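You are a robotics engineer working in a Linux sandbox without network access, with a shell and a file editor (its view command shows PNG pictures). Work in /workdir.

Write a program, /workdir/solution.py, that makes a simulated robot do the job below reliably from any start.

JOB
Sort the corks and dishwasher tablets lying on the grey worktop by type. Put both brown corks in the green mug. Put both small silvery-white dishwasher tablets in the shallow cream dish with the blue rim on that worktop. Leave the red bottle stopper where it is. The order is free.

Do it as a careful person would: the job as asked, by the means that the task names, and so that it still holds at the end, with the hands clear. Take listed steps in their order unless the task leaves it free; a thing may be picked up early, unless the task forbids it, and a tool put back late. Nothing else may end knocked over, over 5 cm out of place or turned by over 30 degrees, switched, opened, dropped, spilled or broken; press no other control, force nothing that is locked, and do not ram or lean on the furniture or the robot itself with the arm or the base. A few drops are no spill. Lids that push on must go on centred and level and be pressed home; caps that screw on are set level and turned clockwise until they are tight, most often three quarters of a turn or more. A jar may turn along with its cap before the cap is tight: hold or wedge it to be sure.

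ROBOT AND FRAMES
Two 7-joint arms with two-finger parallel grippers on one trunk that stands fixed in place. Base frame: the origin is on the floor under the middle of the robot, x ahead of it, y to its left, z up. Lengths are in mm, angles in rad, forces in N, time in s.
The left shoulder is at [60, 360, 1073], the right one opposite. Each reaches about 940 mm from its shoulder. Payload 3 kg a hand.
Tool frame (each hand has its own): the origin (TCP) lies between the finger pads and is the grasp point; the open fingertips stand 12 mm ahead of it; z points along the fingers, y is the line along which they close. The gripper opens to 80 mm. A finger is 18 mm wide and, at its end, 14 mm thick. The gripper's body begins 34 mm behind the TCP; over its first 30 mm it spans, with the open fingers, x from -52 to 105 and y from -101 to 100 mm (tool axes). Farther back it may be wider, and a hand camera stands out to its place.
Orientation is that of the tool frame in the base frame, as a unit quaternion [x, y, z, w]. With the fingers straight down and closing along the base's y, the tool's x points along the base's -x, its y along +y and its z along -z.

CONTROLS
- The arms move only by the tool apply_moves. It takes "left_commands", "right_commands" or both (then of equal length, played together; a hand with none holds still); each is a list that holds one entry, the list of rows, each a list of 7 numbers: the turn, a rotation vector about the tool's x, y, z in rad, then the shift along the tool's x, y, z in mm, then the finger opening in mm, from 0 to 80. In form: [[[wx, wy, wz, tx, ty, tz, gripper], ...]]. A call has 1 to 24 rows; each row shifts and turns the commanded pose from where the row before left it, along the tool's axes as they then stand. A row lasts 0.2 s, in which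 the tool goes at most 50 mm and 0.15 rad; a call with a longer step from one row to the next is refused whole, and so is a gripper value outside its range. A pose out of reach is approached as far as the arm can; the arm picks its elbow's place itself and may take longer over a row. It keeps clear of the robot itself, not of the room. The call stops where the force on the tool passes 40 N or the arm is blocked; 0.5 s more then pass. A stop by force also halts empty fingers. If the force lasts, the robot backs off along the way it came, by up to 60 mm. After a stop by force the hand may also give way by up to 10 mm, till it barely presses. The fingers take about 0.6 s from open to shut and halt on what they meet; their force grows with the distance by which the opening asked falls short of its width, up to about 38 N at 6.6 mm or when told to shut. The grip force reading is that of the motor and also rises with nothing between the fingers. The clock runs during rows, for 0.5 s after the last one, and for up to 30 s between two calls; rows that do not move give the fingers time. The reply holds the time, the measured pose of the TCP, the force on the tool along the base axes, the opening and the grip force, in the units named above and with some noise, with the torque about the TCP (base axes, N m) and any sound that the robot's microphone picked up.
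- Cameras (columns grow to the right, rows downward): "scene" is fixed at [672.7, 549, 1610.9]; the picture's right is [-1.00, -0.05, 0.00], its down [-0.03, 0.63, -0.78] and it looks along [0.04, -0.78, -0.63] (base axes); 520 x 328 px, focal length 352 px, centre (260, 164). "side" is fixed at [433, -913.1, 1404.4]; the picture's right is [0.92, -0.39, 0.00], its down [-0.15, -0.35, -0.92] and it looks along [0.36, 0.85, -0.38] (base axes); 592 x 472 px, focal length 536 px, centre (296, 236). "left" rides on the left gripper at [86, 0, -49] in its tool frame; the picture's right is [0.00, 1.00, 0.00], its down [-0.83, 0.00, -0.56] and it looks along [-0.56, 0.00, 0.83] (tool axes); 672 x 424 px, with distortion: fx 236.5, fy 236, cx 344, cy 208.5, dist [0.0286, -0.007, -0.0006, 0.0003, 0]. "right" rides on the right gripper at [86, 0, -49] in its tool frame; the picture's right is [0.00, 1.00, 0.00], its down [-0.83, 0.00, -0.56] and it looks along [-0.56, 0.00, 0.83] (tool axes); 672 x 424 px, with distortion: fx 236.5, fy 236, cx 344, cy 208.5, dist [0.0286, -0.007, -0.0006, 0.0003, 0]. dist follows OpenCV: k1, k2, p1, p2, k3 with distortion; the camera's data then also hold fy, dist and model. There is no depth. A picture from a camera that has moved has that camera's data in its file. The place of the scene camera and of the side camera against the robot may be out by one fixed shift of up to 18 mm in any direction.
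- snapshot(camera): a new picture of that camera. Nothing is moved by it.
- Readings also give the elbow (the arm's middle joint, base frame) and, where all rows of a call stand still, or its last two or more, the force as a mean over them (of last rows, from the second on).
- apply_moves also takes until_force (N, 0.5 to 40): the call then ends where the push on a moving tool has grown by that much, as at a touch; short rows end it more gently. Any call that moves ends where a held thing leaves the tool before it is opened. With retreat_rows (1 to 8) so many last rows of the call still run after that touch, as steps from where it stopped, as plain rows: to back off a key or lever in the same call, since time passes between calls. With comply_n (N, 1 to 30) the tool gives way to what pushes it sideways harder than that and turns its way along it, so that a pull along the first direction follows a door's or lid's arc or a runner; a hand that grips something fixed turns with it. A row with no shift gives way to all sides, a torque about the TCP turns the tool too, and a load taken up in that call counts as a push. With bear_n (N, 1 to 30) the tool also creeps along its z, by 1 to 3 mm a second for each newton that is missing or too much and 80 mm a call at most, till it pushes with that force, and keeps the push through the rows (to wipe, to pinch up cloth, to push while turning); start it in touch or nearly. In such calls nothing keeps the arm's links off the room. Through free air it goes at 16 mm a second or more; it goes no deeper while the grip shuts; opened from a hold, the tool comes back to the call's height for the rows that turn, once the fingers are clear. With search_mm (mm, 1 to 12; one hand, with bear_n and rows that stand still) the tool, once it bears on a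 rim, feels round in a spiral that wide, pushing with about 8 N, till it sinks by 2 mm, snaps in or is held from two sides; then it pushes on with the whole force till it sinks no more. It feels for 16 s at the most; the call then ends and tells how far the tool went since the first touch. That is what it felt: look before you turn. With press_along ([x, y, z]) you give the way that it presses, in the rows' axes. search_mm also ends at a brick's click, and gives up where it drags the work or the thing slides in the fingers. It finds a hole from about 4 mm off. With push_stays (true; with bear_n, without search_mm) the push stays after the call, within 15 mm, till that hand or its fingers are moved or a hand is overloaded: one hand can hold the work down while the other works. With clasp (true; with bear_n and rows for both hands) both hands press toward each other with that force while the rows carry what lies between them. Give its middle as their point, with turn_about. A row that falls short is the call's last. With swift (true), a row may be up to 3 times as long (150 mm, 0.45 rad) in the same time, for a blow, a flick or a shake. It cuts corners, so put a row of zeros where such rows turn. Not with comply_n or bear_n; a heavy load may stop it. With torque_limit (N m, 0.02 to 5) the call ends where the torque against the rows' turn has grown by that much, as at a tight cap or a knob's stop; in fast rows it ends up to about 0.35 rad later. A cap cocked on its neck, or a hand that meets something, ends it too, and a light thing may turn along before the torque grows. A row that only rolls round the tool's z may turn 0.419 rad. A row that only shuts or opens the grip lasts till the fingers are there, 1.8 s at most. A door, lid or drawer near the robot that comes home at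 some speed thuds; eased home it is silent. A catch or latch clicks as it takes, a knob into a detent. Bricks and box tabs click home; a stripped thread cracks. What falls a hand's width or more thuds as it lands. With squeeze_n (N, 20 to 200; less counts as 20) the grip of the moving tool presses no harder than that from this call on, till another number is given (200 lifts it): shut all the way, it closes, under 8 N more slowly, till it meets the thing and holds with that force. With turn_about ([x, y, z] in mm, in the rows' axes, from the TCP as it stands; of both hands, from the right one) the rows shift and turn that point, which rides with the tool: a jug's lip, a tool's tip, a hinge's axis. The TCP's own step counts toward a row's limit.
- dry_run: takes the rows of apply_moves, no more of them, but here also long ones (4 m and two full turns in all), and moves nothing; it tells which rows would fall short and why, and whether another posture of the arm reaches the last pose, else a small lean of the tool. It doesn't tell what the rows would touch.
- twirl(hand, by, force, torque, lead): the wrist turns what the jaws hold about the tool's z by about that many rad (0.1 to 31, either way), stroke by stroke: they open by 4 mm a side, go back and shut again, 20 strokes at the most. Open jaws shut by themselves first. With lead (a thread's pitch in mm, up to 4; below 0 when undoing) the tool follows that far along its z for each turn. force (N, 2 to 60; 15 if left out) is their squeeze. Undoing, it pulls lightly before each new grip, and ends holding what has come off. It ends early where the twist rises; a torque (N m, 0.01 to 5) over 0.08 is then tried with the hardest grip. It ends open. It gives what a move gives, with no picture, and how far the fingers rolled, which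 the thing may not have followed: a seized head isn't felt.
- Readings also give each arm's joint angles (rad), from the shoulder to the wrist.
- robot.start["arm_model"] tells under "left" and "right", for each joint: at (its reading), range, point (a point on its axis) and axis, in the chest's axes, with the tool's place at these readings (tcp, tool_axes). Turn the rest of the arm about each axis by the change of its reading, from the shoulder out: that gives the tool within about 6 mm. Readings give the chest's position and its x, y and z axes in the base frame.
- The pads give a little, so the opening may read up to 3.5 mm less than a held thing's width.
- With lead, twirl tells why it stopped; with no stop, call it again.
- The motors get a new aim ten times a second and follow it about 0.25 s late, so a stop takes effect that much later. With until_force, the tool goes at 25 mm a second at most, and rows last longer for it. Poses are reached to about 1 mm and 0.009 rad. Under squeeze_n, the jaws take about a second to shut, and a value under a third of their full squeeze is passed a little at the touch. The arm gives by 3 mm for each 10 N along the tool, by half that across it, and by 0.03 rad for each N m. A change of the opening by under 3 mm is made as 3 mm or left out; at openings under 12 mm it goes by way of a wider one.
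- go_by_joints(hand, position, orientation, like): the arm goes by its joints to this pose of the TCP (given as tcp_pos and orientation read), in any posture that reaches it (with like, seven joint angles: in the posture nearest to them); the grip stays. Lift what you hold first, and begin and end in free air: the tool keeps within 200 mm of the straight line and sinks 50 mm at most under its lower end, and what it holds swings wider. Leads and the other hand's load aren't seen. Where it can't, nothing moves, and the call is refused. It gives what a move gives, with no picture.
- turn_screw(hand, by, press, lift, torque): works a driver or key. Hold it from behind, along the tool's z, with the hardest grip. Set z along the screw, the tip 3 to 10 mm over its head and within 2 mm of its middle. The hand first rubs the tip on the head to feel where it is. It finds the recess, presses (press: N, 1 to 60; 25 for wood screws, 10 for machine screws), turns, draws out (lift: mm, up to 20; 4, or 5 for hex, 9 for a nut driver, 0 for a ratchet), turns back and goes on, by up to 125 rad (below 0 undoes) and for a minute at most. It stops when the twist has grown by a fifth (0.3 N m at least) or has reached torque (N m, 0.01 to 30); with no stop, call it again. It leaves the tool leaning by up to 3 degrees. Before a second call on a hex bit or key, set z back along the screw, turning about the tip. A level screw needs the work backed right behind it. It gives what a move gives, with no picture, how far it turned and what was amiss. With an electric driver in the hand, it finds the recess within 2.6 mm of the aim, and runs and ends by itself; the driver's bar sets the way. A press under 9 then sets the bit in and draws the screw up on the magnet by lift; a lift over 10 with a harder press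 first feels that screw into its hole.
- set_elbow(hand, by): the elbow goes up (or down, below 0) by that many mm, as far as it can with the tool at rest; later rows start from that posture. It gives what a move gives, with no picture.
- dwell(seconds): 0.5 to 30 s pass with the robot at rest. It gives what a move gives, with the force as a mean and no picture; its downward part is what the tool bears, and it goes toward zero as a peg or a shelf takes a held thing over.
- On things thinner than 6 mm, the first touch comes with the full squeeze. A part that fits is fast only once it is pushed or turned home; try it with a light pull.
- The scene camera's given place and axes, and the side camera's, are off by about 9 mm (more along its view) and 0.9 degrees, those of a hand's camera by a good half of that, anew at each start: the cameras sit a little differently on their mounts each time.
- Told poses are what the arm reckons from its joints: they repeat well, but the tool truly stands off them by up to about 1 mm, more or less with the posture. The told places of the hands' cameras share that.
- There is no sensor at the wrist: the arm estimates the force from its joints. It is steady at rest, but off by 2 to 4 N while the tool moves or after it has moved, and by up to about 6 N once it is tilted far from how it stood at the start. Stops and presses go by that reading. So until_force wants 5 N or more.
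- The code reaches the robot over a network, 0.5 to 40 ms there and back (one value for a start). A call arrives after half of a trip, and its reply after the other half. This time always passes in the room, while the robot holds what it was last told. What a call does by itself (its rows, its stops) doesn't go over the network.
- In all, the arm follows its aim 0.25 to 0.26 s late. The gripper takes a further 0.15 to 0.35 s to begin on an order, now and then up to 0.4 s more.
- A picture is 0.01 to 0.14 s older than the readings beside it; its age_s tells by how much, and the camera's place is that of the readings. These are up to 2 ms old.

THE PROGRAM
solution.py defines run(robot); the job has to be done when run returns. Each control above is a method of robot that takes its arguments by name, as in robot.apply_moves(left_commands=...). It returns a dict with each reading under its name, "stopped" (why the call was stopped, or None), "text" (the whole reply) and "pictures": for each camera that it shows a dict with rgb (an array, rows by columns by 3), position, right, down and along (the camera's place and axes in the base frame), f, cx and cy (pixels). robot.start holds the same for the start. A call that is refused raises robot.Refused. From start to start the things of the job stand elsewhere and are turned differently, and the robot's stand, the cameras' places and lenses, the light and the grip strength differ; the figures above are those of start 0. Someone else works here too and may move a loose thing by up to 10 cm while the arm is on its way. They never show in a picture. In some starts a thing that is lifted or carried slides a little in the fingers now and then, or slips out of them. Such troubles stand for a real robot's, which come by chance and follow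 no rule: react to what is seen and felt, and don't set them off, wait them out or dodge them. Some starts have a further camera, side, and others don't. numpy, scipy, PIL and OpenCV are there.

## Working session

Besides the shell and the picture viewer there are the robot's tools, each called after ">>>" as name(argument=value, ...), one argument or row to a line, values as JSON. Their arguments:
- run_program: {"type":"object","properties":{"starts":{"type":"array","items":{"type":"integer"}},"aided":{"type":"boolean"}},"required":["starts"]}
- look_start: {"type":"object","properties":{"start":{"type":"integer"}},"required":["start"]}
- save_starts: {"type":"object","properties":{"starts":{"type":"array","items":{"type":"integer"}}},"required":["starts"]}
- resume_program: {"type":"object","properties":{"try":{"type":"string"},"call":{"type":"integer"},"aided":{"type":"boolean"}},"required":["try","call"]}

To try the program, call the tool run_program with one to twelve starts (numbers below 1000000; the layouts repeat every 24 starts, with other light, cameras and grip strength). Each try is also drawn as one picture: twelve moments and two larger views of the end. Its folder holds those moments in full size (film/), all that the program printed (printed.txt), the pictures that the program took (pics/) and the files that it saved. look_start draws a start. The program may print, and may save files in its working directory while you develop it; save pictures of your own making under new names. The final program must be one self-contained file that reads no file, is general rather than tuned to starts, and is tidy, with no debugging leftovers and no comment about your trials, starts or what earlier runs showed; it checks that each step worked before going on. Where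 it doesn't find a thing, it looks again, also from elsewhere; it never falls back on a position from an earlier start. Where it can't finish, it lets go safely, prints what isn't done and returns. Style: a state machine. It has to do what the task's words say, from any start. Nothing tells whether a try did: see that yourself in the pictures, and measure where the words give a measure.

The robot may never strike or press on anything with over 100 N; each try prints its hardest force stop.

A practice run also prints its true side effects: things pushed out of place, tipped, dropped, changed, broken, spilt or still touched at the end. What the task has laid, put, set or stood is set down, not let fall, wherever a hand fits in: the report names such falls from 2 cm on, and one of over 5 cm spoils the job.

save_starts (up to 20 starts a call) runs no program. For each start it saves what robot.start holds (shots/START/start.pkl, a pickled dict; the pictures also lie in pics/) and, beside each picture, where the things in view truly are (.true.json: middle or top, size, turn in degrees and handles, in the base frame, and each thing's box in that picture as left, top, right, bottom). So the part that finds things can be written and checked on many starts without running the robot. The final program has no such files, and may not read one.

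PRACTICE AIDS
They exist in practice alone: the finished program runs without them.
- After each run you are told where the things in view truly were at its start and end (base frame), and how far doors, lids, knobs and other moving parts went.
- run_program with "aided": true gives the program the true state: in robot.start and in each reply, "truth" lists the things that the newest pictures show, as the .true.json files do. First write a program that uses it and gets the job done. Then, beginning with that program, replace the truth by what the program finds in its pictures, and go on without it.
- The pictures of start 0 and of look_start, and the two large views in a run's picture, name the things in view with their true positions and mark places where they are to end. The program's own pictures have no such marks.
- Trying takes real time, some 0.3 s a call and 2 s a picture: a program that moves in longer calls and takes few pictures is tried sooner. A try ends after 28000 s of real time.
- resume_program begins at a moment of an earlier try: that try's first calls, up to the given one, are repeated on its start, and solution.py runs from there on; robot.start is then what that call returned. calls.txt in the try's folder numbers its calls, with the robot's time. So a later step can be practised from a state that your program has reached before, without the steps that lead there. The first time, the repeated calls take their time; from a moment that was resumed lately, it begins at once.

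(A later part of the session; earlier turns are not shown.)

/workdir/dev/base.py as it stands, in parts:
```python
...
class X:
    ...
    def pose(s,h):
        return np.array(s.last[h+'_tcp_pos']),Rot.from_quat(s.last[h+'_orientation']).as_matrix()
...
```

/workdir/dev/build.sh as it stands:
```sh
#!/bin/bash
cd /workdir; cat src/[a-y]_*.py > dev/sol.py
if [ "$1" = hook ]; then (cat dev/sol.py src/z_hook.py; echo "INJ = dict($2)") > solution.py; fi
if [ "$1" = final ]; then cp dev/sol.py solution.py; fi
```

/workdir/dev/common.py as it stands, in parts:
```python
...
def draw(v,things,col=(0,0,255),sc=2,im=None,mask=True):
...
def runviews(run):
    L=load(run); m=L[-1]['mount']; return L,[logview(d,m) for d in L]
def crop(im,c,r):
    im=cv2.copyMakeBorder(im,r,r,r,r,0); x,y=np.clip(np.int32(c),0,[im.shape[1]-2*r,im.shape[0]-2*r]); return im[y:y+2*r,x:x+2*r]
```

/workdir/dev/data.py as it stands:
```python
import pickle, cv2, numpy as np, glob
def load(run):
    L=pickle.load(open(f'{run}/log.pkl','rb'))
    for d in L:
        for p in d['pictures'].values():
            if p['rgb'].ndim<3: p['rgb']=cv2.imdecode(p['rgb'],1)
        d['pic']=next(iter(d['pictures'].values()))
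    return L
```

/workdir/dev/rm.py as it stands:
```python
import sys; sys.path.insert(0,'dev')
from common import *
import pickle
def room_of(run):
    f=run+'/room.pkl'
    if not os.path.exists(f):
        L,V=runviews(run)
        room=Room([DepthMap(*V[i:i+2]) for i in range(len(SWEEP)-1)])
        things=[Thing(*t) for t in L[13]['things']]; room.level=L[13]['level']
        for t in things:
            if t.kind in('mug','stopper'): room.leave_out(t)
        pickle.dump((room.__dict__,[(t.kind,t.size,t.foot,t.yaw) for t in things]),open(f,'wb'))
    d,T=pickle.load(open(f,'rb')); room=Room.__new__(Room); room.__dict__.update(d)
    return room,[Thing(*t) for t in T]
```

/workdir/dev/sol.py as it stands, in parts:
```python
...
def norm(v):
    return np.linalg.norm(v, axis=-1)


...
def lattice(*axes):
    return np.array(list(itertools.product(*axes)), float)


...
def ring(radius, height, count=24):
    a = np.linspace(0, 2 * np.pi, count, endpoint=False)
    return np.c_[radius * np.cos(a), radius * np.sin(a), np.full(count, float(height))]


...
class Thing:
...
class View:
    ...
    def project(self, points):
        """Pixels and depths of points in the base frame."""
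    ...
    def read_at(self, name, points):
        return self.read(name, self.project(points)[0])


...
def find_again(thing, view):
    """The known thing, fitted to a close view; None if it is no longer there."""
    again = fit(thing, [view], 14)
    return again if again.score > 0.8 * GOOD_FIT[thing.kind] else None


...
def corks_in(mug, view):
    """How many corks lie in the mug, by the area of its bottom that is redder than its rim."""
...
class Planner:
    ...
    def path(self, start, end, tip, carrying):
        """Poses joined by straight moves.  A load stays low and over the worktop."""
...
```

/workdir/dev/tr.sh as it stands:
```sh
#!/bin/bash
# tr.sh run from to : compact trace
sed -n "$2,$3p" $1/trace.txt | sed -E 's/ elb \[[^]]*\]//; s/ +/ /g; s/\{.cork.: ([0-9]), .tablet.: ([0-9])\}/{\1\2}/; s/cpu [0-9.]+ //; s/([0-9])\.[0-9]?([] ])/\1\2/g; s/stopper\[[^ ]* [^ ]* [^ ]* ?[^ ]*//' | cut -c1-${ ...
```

```bash
cd /workdir; cat > dev/v1.py <<'E'
import sys; sys.path.insert(0,'dev')
from common import *
run=sys.argv[1]; idx=[int(a) for a in sys.argv[2:]]
L,V=runviews(run)
ims=[]
for i in idx:
    v=V[i]; th=[Thing(*t) for t in L[min(i+1,len(L)-1)]['things']]
    im=draw(v,th,sc=1,mask=False); cv2.putText(im,str(i),(5,20),0,.7,(0,255,255),2); ims.append(im)
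while len(ims)%2: ims.append(ims[0]*0)
cv2.imwrite('out/v.png',np.vstack([np.hstack(ims[i:i+2]) for i in range(0,len(ims),2)]))
for i in idx[:1]:
    for t in L[i].get('truth',[]): print(t['name'],t.get('centre'),t.get('size'),t.get('yaw'))
E
python dev/v1.py runs/013_start112 29 30 33 34; W=200 bash dev/tr.sh runs/013_start112 100 118
```

```text
cork [847.0, -349.0, 902.0] [24.0, 24.0, 44.0] 179.0
mug [956.0, -423.0, 942.0] [121.0, 82.0, 95.0] -70.0
cork [962.0, -407.0, 912.0] [24.0, 24.0, 44.0] -104.0
dishwasher detergent tablet [710.0, 26.0, 901.0] [34.0, 22.0, 15.0] -20.0
dishwasher tablet dish [730.0, 20.0, 902.0] [124.0, 124.0, 23.0] -90.0
dishwasher detergent tablet [745.0, 14.0, 901.0] [34.0, 22.0, 15.0] 160.0
bottle stopper [912.0, -307.0, 909.0] [36.0, 36.0, 30.0] 147.0
kitchen roll [850.0, -215.0, 1002.0] [72.0, 68.0, 225.0] -90.0
dark tray [980.0, -390.0, 898.0] [260.0, 190.0, 16.0] -90.0
oil bottle [1010.0, -315.0, 1063.0] [62.0, 62.0, 338.0] -102.0
tall glass [1030.0, -225.0, 955.0] [56.0, 55.0, 130.0] -90.0
utensil drawer [756.0, -361.0, 753.0] None None
tall glass [1000.0, -150.0, 955.0] [56.0, 55.0, 130.0] -90.0
tea towel [796.0, -557.0, 1126.0] None None
lid [1010.0, -315.0, 1227.0] [30.0, 30.0, 16.0] -102.0
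battery table lamp [909.0, 25.0, 1036.0] [156.0, 149.0, 292.0] -90.0
 #65 t=119 n=4 [ 629 -201 909 180 15 0] w 22 24 F [1.0, 1.1, 1] 
 #66 t=120 n=4 [ 618 -200 949 180 15 0] w 22 24 F [1.1, 1.8, 0] 
 -> CARRY {02} target cork[ 638 -200 891]/0/h24/0.67 pick [ 629 -201 908 180 15 0] 2 
>> carry
 #67 t=127 n=11 [ 750 -370 1009 129 24 -10] w 22 24 F [-0.3, 0.4, -0] 
 #68 t=129 n=9 [ 859 -375 1037 106 33 1] w 38 0 F [0.4, 1.0, 0] STOP injected drop | ip_force: 0 right_joint angles: [-0.051, 0.579, 0.035, 1.539, 0.047, 0.447, -1.916] right_elbow: [302.1, -369.0, 12
 #69 t=131 n=4 [ 859 -375 1037 106 33 1] w 0 21 F [0.3, 1.0, 0] 
>> recover
 #70 t=136 n=5 [ 796 -374 1056 129 30 2] w 79 0 F [0.7, 0.5, -0] 
 #71 t=138 n=6 [ 776 -367 1042 156 29 -4] w 79 0 F [1.7, 1.4, 0] 
 #72 t=139 n=5 [ 799 -359 1024 180 31 -6] w 79 0 F [0.3, 0.9, 1] 
 snap 22
 -> CHECK {02} mug[ 943 -404 895]/0/h95/0.74  dish[728 20 890]/0/h23/0.85 tablet[708 26 891]/-18/h15/0.90 tablet[743 14 891]/-20/h15/0.90 cork[ 727 -380 891]/2/h24/0.64 cork[ 844 -349 891]/-92/h24/0.5
>> check
 #74 t=141 n=4 [ 799 -359 1024 179 31 -6] w 79 0 F [0.2, 0.9, 1] 
 snap 23
 #76 t=146 n=5 [ 746 -380 1038 160 27 -9] w 79 0 F [1.6, -1.1, -1] 
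 #77 t=150 n=15 [ 815 -346 1049 86 20 9] w 79 0 F [2.3, 1.9, -0] 
 #78 t=153 n=12 [ 886 -353 1037 144 12 17] w 79 0 F [2.1, 1.4, 0] 
```

View /workdir/out/v.png

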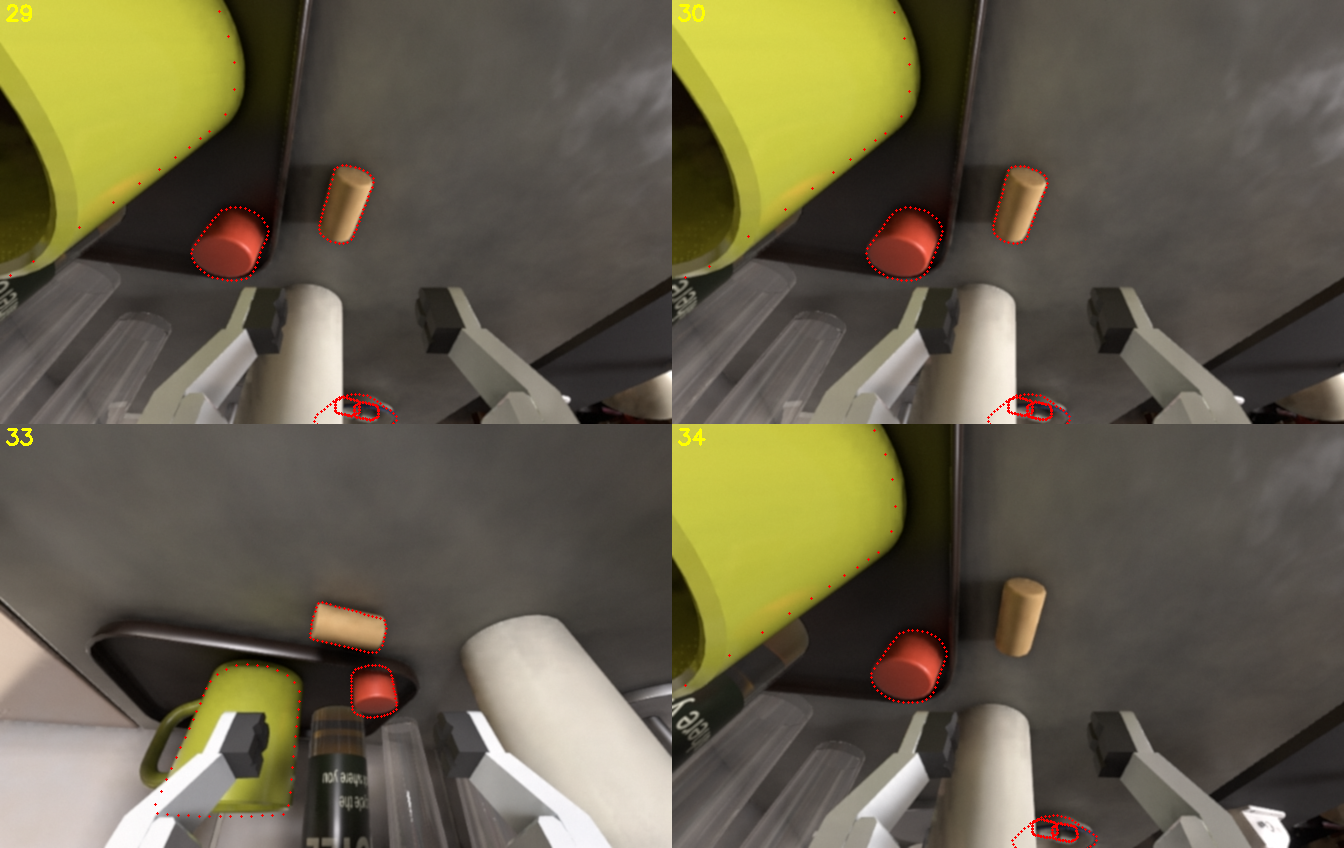

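```bash
cd /workdir; W=200 bash dev/tr.sh runs/013_start112 215 275 | grep -v '^ #' | cut -c1-200 | head -50; cat dev/mugs.py
```

```text
 -> CARRY {12} target cork[ 845 -349 891]/-90/h24/0.65 pick [ 844 -350 908 15 14 4] 125 
>> carry
>> recover
 snap 35
 -> CHOOSE {12}  dish[728 20 890]/0/h23/0.85 tablet[708 26 891]/-18/h15/0.90 tablet[743 14 891]/-20/h15/0.90 mug[ 949 -405 897]/0/h95/0.84 cork[ 858 -374 891]/-3/h24/0.61 
>> choose
 -> APPROACH {12} target cork[ 858 -374 891]/-3/h24/0.61 pick [ 850 -376 907 12 7 2] 86 
>> approach
 snap 36
 -> GRASP {12}  dish[728 20 890]/0/h23/0.85 tablet[708 26 891]/-18/h15/0.90 tablet[743 14 891]/-20/h15/0.90 mug[ 949 -405 897]/0/h95/0.84 cork[ 857 -372 891]/-2/h24/0.58 
>> grasp
 -> CARRY {12} target cork[ 857 -372 891]/-2/h24/0.58 pick [ 849 -375 907 13 7 2] 80 
>> carry
 snap 37
 -> CARRY {12}  dish[728 20 890]/0/h23/0.85 tablet[708 26 891]/-18/h15/0.90 tablet[743 14 891]/-20/h15/0.90 mug[ 946 -405 897]/0/h95/0.88 
>> carry
>> recover
 snap 38
 -> CHECK {12}  dish[728 20 890]/0/h23/0.85 tablet[708 26 891]/-18/h15/0.90 tablet[743 14 891]/-20/h15/0.90 mug[ 946 -405 897]/0/h95/0.88 
>> check
 snap 39
 snap 40
 -> CHOOSE {12}  dish[728 20 890]/0/h23/0.85 tablet[708 26 891]/-18/h15/0.90 tablet[743 14 891]/-20/h15/0.90 mug[ 946 -405 897]/0/h95/0.88 
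>> choose
 -> SEARCH {12} target cork[ 857 -372 891]/-2/h24/0.58 pick [ 849 -375 907 13 7 2] 80 
>> search
 snap 41
 -> CHOOSE {12}  dish[728 20 890]/0/h23/0.85 tablet[708 26 891]/-18/h15/0.90 tablet[743 14 891]/-20/h15/0.90 mug[ 946 -405 897]/0/h95/0.88 
>> choose
 -> SEARCH {12} target cork[ 857 -372 891]/-2/h24/0.58 pick [ 849 -375 907 13 7 2] 80 
>> search
 snap 42
 -> CHOOSE {12}  dish[728 20 890]/0/h23/0.85 tablet[708 26 891]/-18/h15/0.90 tablet[743 14 891]/-20/h15/0.90 mug[ 946 -405 897]/0/h95/0.88 
import sys; sys.path.insert(0,'dev')
from common import *
ims=[]
for run in sys.argv[1:]:
    L,V=runviews(run)
    for i,(d,v) in enumerate(zip(L,V)):
        if d['tag']!='check': continue
        mug=[Thing(*t) for t in d['things'] if t[0]=='mug'][0]
        if norm(v.pose[:2]-mug.foot[:2])>150: continue
        m=find_again(mug,v)
        if not m: print(run,i,'no mug'); continue
        n=corks_in(m,v)
        across = lattice(*[range(-34, 35, 2)] * 2, (18,)); bottom = across[norm(across[:, :2]) < 34] + m.foot
        rim = ring(m.size[0] / 2 - 3, m.size[2] - 3) + m.foot
        area=4 * np.sum(v.read_at("dark red", bottom) > np.median(v.read_at("dark red", rim)) + 0.22)
        c=v.project((m.foot+[0,0,30])[None])[0][0]
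        im=crop(v.rgb[...,::-1].copy(),c,55); im=np.uint8(255*(im/255.)**0.55); im=cv2.resize(im,(200,200),interpolation=cv2.INTER_CUBIC)
        cv2.putText(im,f"{run.split('start')[1]}/{i} n{n} {area}",(2,14),0,.45,(255,255,255),1); ims.append(im)
while len(ims)%6: ims.append(0*ims[0])
cv2.imwrite('out/m.png',np.vstack([np.hstack(ims[i:i+6]) for i in range(0,len(ims),6)]))
```

```bash
cd /workdir; cat > dev/mugs.py <<'E'
import sys; sys.path.insert(0,'dev')
from common import *
ims=[]
for run in sys.argv[1:]:
    L,V=runviews(run)
    for i,(d,v) in enumerate(zip(L,V)):
        if d['tag']!='check': continue
        mug=[Thing(*t) for t in d['things'] if t[0]=='mug'][0]
        if norm(v.pose[:2]-mug.foot[:2])>150: continue
        m=find_again(mug,v)
        if not m: print(run,i,'no mug'); continue
        n=corks_in(m,v)
        across = lattice(*[range(-30, 31, 2)] * 2, (18,))
        bottom = across[norm(across[:, :2]) < 30] + m.foot
        rim = ring(m.size[0] / 2 - 3, m.size[2] - 3) + m.foot
        redder = v.read_at("dim red", bottom) - np.nanmedian(v.read_at("dim red", rim))
        area = 4 * np.sum(redder > max(0.6 * np.nanpercentile(redder, 92), 0.2))
        c=v.project((m.foot+[0,0,30])[None])[0][0]
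        im=crop(v.rgb[...,::-1].copy(),c,55); im=np.uint8(255*(im/255.)**0.55); im=cv2.resize(im,(200,200),interpolation=cv2.INTER_CUBIC)
        cv2.putText(im,f"{run.split('start')[1]}/{i} n{n} {area}",(2,14),0,.45,(255,255,255),1); ims.append(im)
        tr=[t for t in d.get('truth',[]) if t['name']=='cork']
        print(run,i,n,area,[t['centre'] for t in tr])
while len(ims)%6: ims.append(0*ims[0])
cv2.imwrite('out/m.png',np.vstack([np.hstack(ims[i:i+6]) for i in range(0,len(ims),6)]))
E
bash dev/build.sh none; python dev/mugs.py runs/013_start112 runs/013_start111 runs/013_start113 runs/013_start114 2>&1 | tail -30
```

```text
runs/013_start112 24 0 164 [[847.0, -349.0, 902.0], [728.0, -380.0, 902.0]]
runs/013_start112 27 1 1052 [[847.0, -349.0, 902.0], [962.0, -407.0, 912.0]]
runs/013_start112 39 0 588 [[941.0, -415.0, 912.0], [961.0, -400.0, 912.0]]
runs/013_start112 40 1 980 [[941.0, -415.0, 912.0], [961.0, -400.0, 912.0]]
runs/013_start111 19 0 0 [[818.0, -283.0, 902.0], [728.0, -330.0, 902.0]]
runs/013_start111 20 0 168 [[818.0, -283.0, 902.0], [728.0, -330.0, 902.0]]
runs/013_start111 28 0 0 [[818.0, -283.0, 902.0], [802.0, -385.0, 902.0]]
runs/013_start111 29 0 0 [[818.0, -283.0, 902.0], [802.0, -385.0, 902.0]]
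runs/013_start111 32 1 1216 [[957.0, -358.0, 912.0], [802.0, -385.0, 902.0]]
runs/013_start111 36 2 1552 [[957.0, -344.0, 912.0], [944.0, -368.0, 912.0]]
runs/013_start113 16 1 1320 [[961.0, -351.0, 912.0], [728.0, -330.0, 902.0]]
runs/013_start113 25 2 1948 [[960.0, -351.0, 912.0], [951.0, -373.0, 921.0]]
runs/013_start114 23 1 952 [[952.0, -412.0, 912.0], [728.0, -380.0, 902.0]]
runs/013_start114 32 2 1908 [[952.0, -414.0, 912.0], [959.0, -390.0, 921.0]]
```

View /workdir/out/m.png

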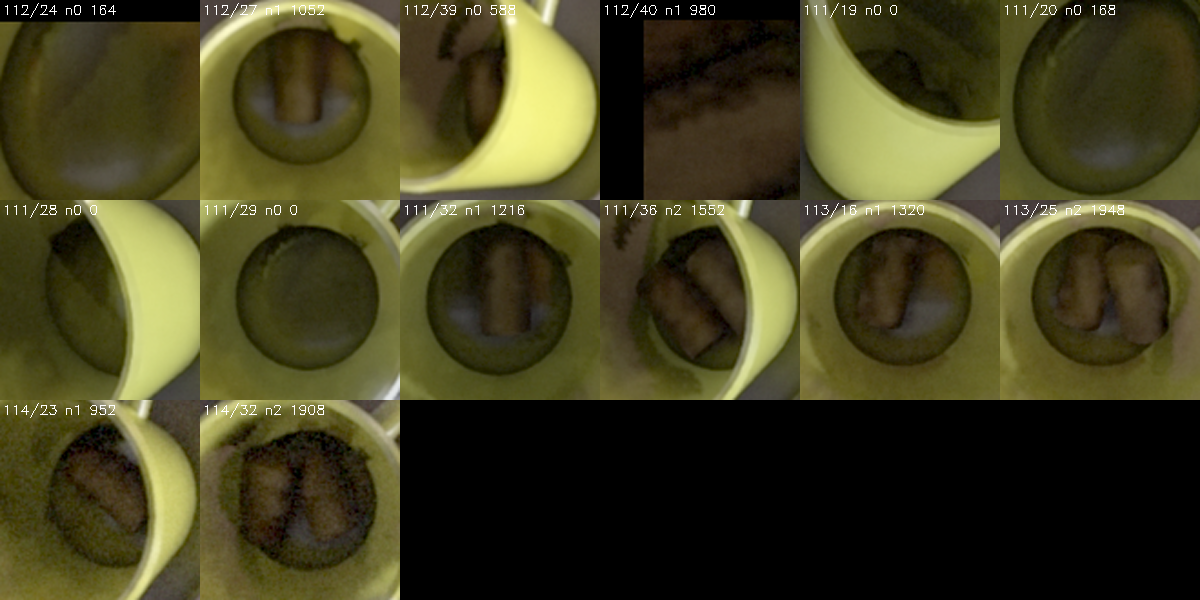

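```bash
cd /workdir; python dev/v1.py runs/013_start112 40 24 38 22 >/dev/null; cat dev/t10.py; W=200 bash dev/tr.sh runs/013_start112 244 262 | grep  '^ #' | cut -c1-60
```

```text
import sys; sys.path.insert(0,'dev')
from rm import *
for run in sys.argv[1:]:
    room,things=room_of(run); things=[t for t in things if t.kind not in GOAL]; mug=[t for t in things if t.kind=='mug'][0]; dish=[t for t in things if t.kind=='dish'][0]
    P=Planner(room,things+[Thing("zone", np.add(mug.size, [200,200,0]), mug.foot)]); print(run)
    for spot,pl in [(mug.foot,1),(mug.foot,1),(dish.foot,1)]+[(s,0) for s in lattice(room.edge+np.array([110,300]),(-350,-100,120),(room.level,))]:
        p=P.lookout(spot,pl,fingers(OPEN),2.5); cam=placed(CAMERA[None],p)[0]
        print('  ',spot.round(),'cam',(cam-spot).round(),np.degrees(p[3:]).round(),P.gaps(p[None],fingers(OPEN))[0].round())
    L,V=runviews(run); print([corks_in(find_again(mug,v),v) for d,v in zip(L,V) if d['tag']=='check' and norm(v.pose[:2]-mug.foot[:2])<100])
 #139 t=296 n=7 [ 941 -404 1039 169 38 -9] w 37 0 F [1.3, 1.
 #140 t=298 n=4 [ 941 -404 1039 170 38 -9] w 0 22 F [0.9, 2.
 #141 t=303 n=8 [ 923 -377 1041 141 41 4] w 79 0 F [1.3, -0.
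 #142 t=304 n=5 [ 880 -380 1051 121 35 3] w 79 0 F [2.9, 0.6
 #143 t=306 n=4 [ 832 -394 1038 129 34 -8] w 79 0 F [1.1, 0.
 #145 t=307 n=4 [ 833 -394 1038 129 34 -8] w 79 0 F [1.0, 0.
 #147 t=313 n=8 [ 756 -391 1048 153 35 -28] w 79 0 F [0.9, 1
 #148 t=317 n=17 [ 811 -422 1090 234 33 -54] w 79 0 F [-3.0,
 #149 t=318 n=6 [ 903 -476 1059 218 29 -42] w 79 0 F [-1.9, 
```

View /workdir/out/v.png

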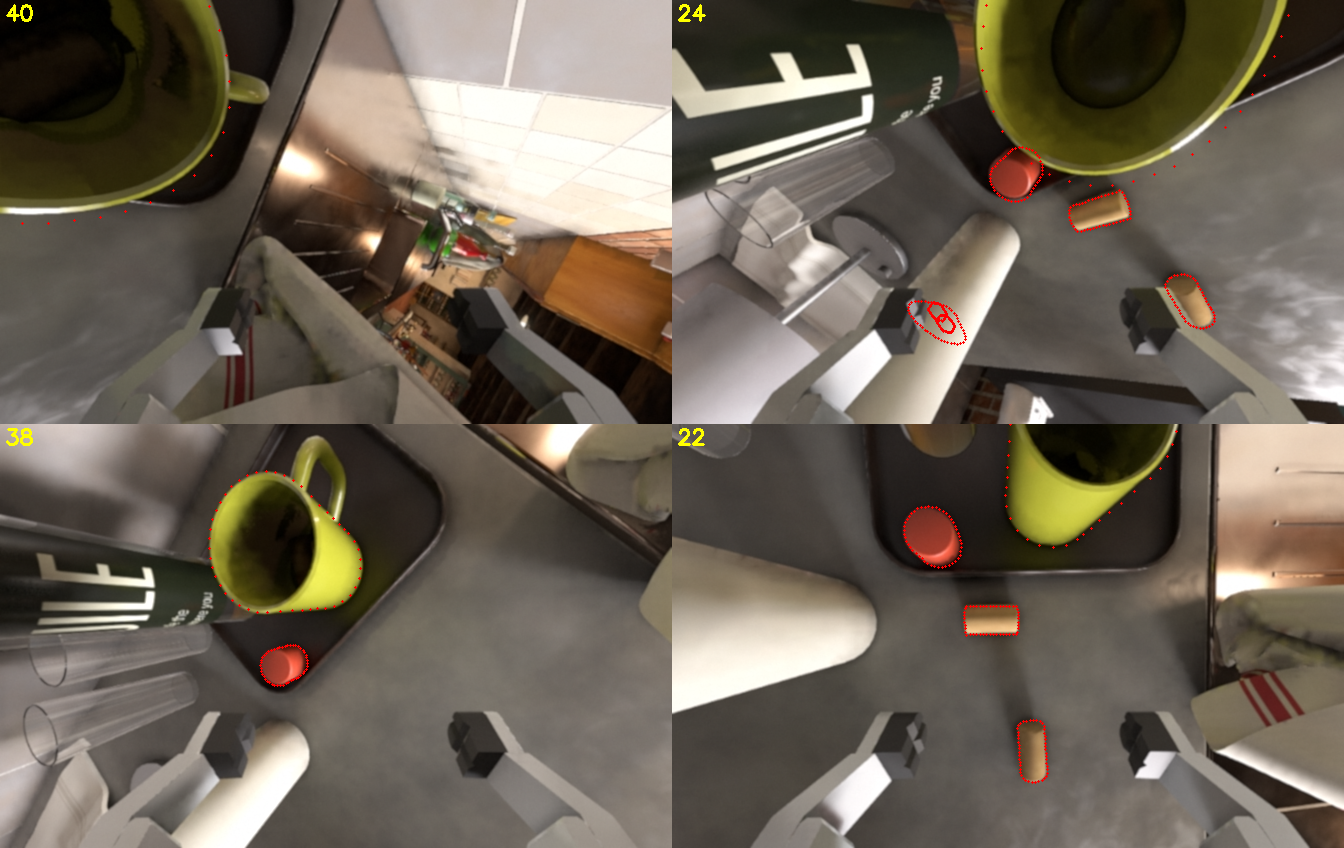

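```bash
cd /workdir; cat runs/013_start114/printed.txt | cut -c1-500; grep -n "STOP stopped" runs/013_start114/trace.txt | cut -c1-120; n=$(grep -n "STOP stopped" runs/013_start114/trace.txt | head -1 | cut -d: -f1); W=200 bash dev/tr.sh runs/013_start114 $((n-10)) $((n+22))
```

```text
The cork slipped out of the fingers.
The tablet slipped out of the fingers.
The cork slipped out of the fingers.
SUR ch !cork[56 -1] ap ch ap gr !drop[ 619 -200  951] REC ch ap gr ca re !drop[684  -7 949] REC ch ch ap gr !mug[21 59] ca ca !drop[ 942 -404 1027] REC ch ch ap gr ca re ca re ch ch !cork[40 35] ap ch ap gr ca re ch ch re ch re
129:    #81 t=154.2 n=11 [689  28 928 105  -2   7] w 33.4 24.6 F [0.9, 0.4, 2.0] elb [297.2, -229.0, 1255.1] STOP stoppe
138:    #86 t=160.2 n=10 [690  29 928 102  -2   8] w 33.4 24.7 F [1.0, 0.6, 1.8] elb [297.0, -227.9, 1255.1] STOP stoppe
 #75 t=142 n=4 [ 732 -265 950 33 6 4] w 33 25 F [0.2, 1.1, 0] 
 -> CARRY {11} target tablet[ 737 -261 893]/-57/h15/0.91 pick [ 737 -262 909 33 6 4] 7 
>> carry
 #76 t=147 n=5 [ 693 -159 951 51 8 8] w 33 24 F [0.5, -1.0, 0] 
 #77 t=149 n=6 [696 -92 949 76 2 5] w 33 25 F [1.2, 0.2, -0] 
 #78 t=150 n=6 [689 26 949 103 -2 7] w 33 25 F [-1.0, -0.3, -0] 
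 snap 25
 -> RELEASE {11}  tablet[690 2 893]/70/h15/0.91 mug[ 950 -405 894]/0/h95/0.80 cork[ 724 -377 893]/0/h24/0.66 dish[692 13 890]/0/h23/0.85 
>> release
 #80 t=152 n=2 [688 26 948 105 -2 7] w 33 25 F [0.5, -0.1, 1] 
 #81 t=154 n=11 [689 28 928 105 -2 7] w 33 24 F [0.9, 0.4, 2] STOP stopped in row 8 (right hand): the force on the tool changed by as much as was asked; the commanded pose now lies on the row's line, 
 #82 t=155 n=4 [689 28 928 105 -2 7] w 33 24 F [0.6, 0.6, 2] 
 #83 t=156 n=3 [688 25 948 105 -3 7] w 33 24 F [-0.4, 0.0, -1] 
 -> CARRY {11} 
>> carry
 #84 t=157 n=2 [690 26 947 102 -2 8] w 33 25 F [-0.4, -0.6, -0] 
 snap 26
 -> RELEASE {11}  tablet[690 2 893]/70/h15/0.91 mug[ 950 -405 894]/0/h95/0.80 cork[ 724 -377 893]/0/h24/0.66 dish[692 14 891 ]/0/h23/0.85 
>> release
 #86 t=160 n=10 [690 29 928 102 -2 8] w 33 24 F [1.0, 0.6, 1] STOP stopped in row 8 (right hand): the force on the tool changed by as much as was asked; the commanded pose now lies on the row's line, 
 #87 t=161 n=4 [690 28 928 102 -2 8] w 33 24 F [0.6, 0.8, 1] 
 #88 t=163 n=4 [690 28 928 101 -2 8] w 41 0 F [0.7, -0.1, 0] 
 #89 t=164 n=3 [689 26 948 102 -2 8] w 41 0 F [0.1, 1.0, -0] 
 -> CHECK {11} 
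>> check
 #90 t=166 n=4 [689 26 948 102 -2 8] w 80 0 F [0.3, 0.2, -0] 
 snap 27
 #92 t=168 n=7 [ 675 64 1025 100 8 -27] w 80 0 F [0.1, -1.0, 0] 
 snap 28
 -> CHOOSE {12}  mug[ 950 -405 894]/0/h95/0.80 cork[ 724 -377 893]/0/h24/0.66 dish[692 14 891 ]/0/h23/0.85 tablet[685 35 893]/12/h15/0.93 tablet[691 1 893]/70/h15/0.92 
>> choose
 -> APPROACH {12} target cork[ 724 -377 893]/0/h24/0.66 pick [ 716 -377 910 180 15 0] 9 
>> approach
```

```bash
cd /workdir; python - <<'E'
import sys; sys.path.insert(0,'dev')
from common import *
run='runs/013_start114'
L,V=runviews(run)
ims=[]
for i in (18,19,25,26,27,28):
    v=V[i]; th=[Thing(*t) for t in L[min(i+1,len(L)-1)]['things']]
    dish=[t for t in th if t.kind=='dish'][0]
    im=draw(v,th,sc=1,mask=False); c=v.project(dish.foot[None])[0][0]; im=crop(im,c,170).copy(); cv2.putText(im,str(i)+L[i]['tag'],(5,20),0,.7,(0,255,255),2); ims.append(im)
    print(i,[(t['name'][-6:],t['centre'],t['yaw']) for t in L[i].get('truth',[]) if 'dishw' in t['name']])
cv2.imwrite('out/v.png',np.vstack([np.hstack(ims[i:i+3]) for i in range(0,len(ims),3)]))
E
python - <<'E'
import pickle
C=pickle.load(open('/workdir/runs/013_start114/calls.pkl','rb'))
for tag,k,o in C:
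    if o['stopped'] and 'injected' not in o['stopped']: print(tag,o['right_tcp_pos'],o['stopped'][:400]); import numpy as np; print(np.array(k['right_commands'][0]).sum(0))
E
```

```text
18 [('tablet', [691.0, 4.0, 901.0], 70.0), ('t dish', [693.0, 15.0, 902.0], -123.0), ('tablet', [741.0, -260.0, 897.0], -57.0)]
19 [('tablet', [691.0, 4.0, 901.0], 70.0), ('t dish', [693.0, 15.0, 902.0], -123.0), ('tablet', [741.0, -260.0, 897.0], -57.0)]
25 [('tablet', [691.0, 4.0, 901.0], 70.0), ('t dish', [693.0, 15.0, 902.0], -123.0), ('tablet', [688.0, 30.0, 937.0], 13.0)]
26 [('tablet', [691.0, 4.0, 901.0], 70.0), ('t dish', [693.0, 15.0, 902.0], -123.0), ('tablet', [689.0, 30.0, 935.0], 12.0)]
27 [('tablet', [692.0, 2.0, 901.0], 70.0), ('t dish', [693.0, 15.0, 902.0], -123.0), ('tablet', [686.0, 37.0, 901.0], 14.0)]
28 [('tablet', [692.0, 2.0, 901.0], 70.0), ('t dish', [693.0, 15.0, 902.0], -123.0), ('tablet', [686.0, 37.0, 901.0], 14.0)]
release [689.0, 27.6, 927.9] stopped in row 8 (right hand): the force on the tool changed by as much as was asked; the commanded pose now lies on the row's line, as far along as the tool got
[-1.61729207e-03  1.15096047e-03  1.36771923e-03  2.60068607e+00
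 -1.02300461e+00  3.63439398e+01  0.00000000e+00]
release [690.3, 28.6, 928.0] stopped in row 8 (right hand): the force on the tool changed by as much as was asked; the commanded pose now lies on the row's line, as far along as the tool got
[-3.56906604e-04 -8.88796951e-04  1.37672475e-02  1.97365658e+00
  7.79366815e-02  3.49023396e+01  0.00000000e+00]
```

View /workdir/out/v.png

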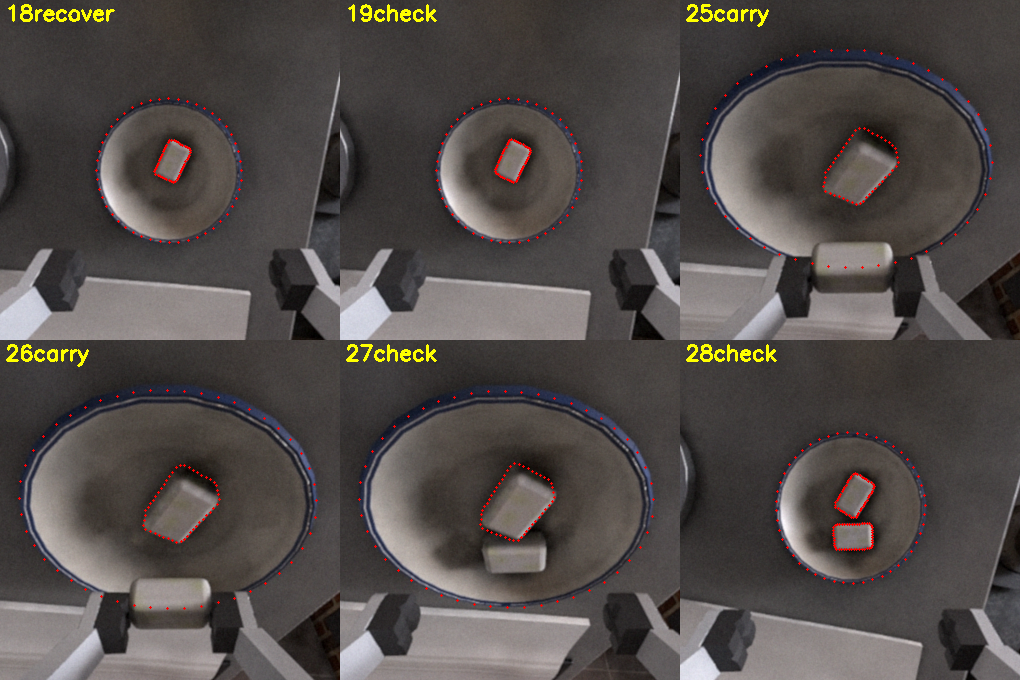

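```bash
cd /workdir; cat runs/013_start111/printed.txt | cut -c1-400; n=$(grep -n "snap 13" runs/013_start111/trace.txt | head -1 | cut -d: -f1); W=210 bash dev/tr.sh runs/013_start111 $((n-6)) $((n+22)); ls runs/013_start111/film; grep -n -i "heard\|thud" runs/013_start111/trace.txt | cut -c1-60 | head
```

```text
The tablet slipped out of the fingers.
The cork slipped out of the fingers.
The cork slipped out of the fingers.
The cork slipped out of the fingers.
SUR ch ap gr !dish[51 11] ca !drop[754  66 951] REC ch ch !cork[-55  21] ap ch ap gr !mug[ 24 -44] ca !drop[ 882 -360 1059] REC ch ch ap gr ca re ch ch !cork[-27 -23] ap ch ap gr ca !drop[ 877 -329 1035] REC ch ch ap gr ca re ch ch ap gr ca re !drop[ 935 -352 1037] REC ch ch re ch re
 snap 12
 -> CHOOSE {00} cork[ 726 -329 888]/0/h24/0.64 cork[ 637 -149 888]/0/h24/0.64 tablet[678 -56 891 ]/17/h15/0.90 tablet[ 664 -243 890 ]/41/h15/0.90 mug[ 947 -354 894]/0/h95/0.75 dish[737 76 891]/0/h23/0.69  ]/0/h
>> choose
 -> APPROACH {00} target tablet[678 -56 891 ]/17/h15/0.90 pick [678 -57 905 197 0 0] 0 
>> approach
 #28 t=42 n=9 [679 -57 981 197 0 0] w 40 0 F [-1.1, -0.7, -0] 
 snap 13
 -> GRASP {00} cork[ 726 -329 888]/0/h24/0.64 cork[ 637 -149 888]/0/h24/0.64 tablet[ 664 -243 890 ]/41/h15/0.90 mug[ 947 -354 894]/0/h95/0.75 dish[737 76 891]/0/h23/0.69  ]/0/h30/0.47 tablet[679 -57 890]/17/h15
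>> grasp
 #30 t=47 n=21 [680 -57 906 197 0 0] w 40 0 F [-0.7, 0.2, 0] 
 #31 t=50 n=4 [680 -57 906 197 0 0] w 21 24 F [-0.7, 0.3, 0] 
 #32 t=51 n=4 [680 -57 947 197 0 0] w 21 24 F [-0.3, -1.0, -1] 
 -> CARRY {00} target tablet[679 -57 890]/17/h15/0.90 pick [679 -57 905 197 0 0] 0 
>> carry
 #33 t=57 n=9 [698 -27 946 151 6 6] w 21 23 F [-1.9, 0.8, -1] 
 #34 t=60 n=13 [718 24 950 78 12 5] w 21 24 F [-0.8, -0.3, -1] 
 #35 t=63 n=9 [755 66 951 38 12 2] w 35 0 F [0.3, -1.3, 0] STOP injected drop | h: 35 right_grip_force: 0 right_joint angles: [0.613, 0.913, -0.08, 1.038, -0.028, 0.99, -0.073] right_elbow: [309.0, -192.9, 1200
 #36 t=66 n=4 [755 66 951 38 12 2] w 0 2 F [0.3, -1.3, 0] 
>> recover
 #37 t=70 n=6 [715 77 976 60 21 -5] w 79 0 F [-0.8, -0.5, -0] 
 #38 t=72 n=4 [710 85 989 75 21 -9] w 79 0 F [-1.1, -0.6, -0] 
 #39 t=74 n=11 [ 714 101 1026 134 21 -19] w 79 0 F [-0.3, -0.7, -0] 
 snap 14
 -> CHECK {00} cork[ 726 -329 888]/0/h24/0.64 cork[ 637 -149 888]/0/h24/0.64 tablet[ 664 -243 890 ]/41/h15/0.90 mug[ 947 -354 894]/0/h95/0.75  ]/0/h30/0.47 tablet[682 32 890]/-41/h15/0.91 dish[702 33 893]/0/h23
>> check
 #41 t=76 n=4 [ 714 101 1026 134 21 -19] w 79 0 F [-0.2, -0.5, -0] 
 snap 15
 -> CHOOSE {01} cork[ 726 -329 888]/0/h24/0.64 cork[ 637 -149 888]/0/h24/0.64 tablet[ 664 -243 890 ]/41/h15/0.90 mug[ 947 -354 894]/0/h95/0.75  ]/0/h30/0.47 dish[702 33 893]/0/h23/0.83 tablet[682 32 890]/-41/h1
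>> choose
00_0s.png
01_16s.png
02_43s.png
03_58s.png
04_77s.png
05_98s.png
06_127s.png
07_154s.png
08_182s.png
09_208s.png
10_252s.png
11_283s.png
75:    #51 t=100.2 n=10 [ 882 -361 1059  205   38  -26] w 37
141:    #90 t=182.1 n=9 [ 877 -330 1036  120   28   -2] w 37
202:    #126 t=257.4 n=4 [ 935 -353 1037  172   34  -12] w 3
```

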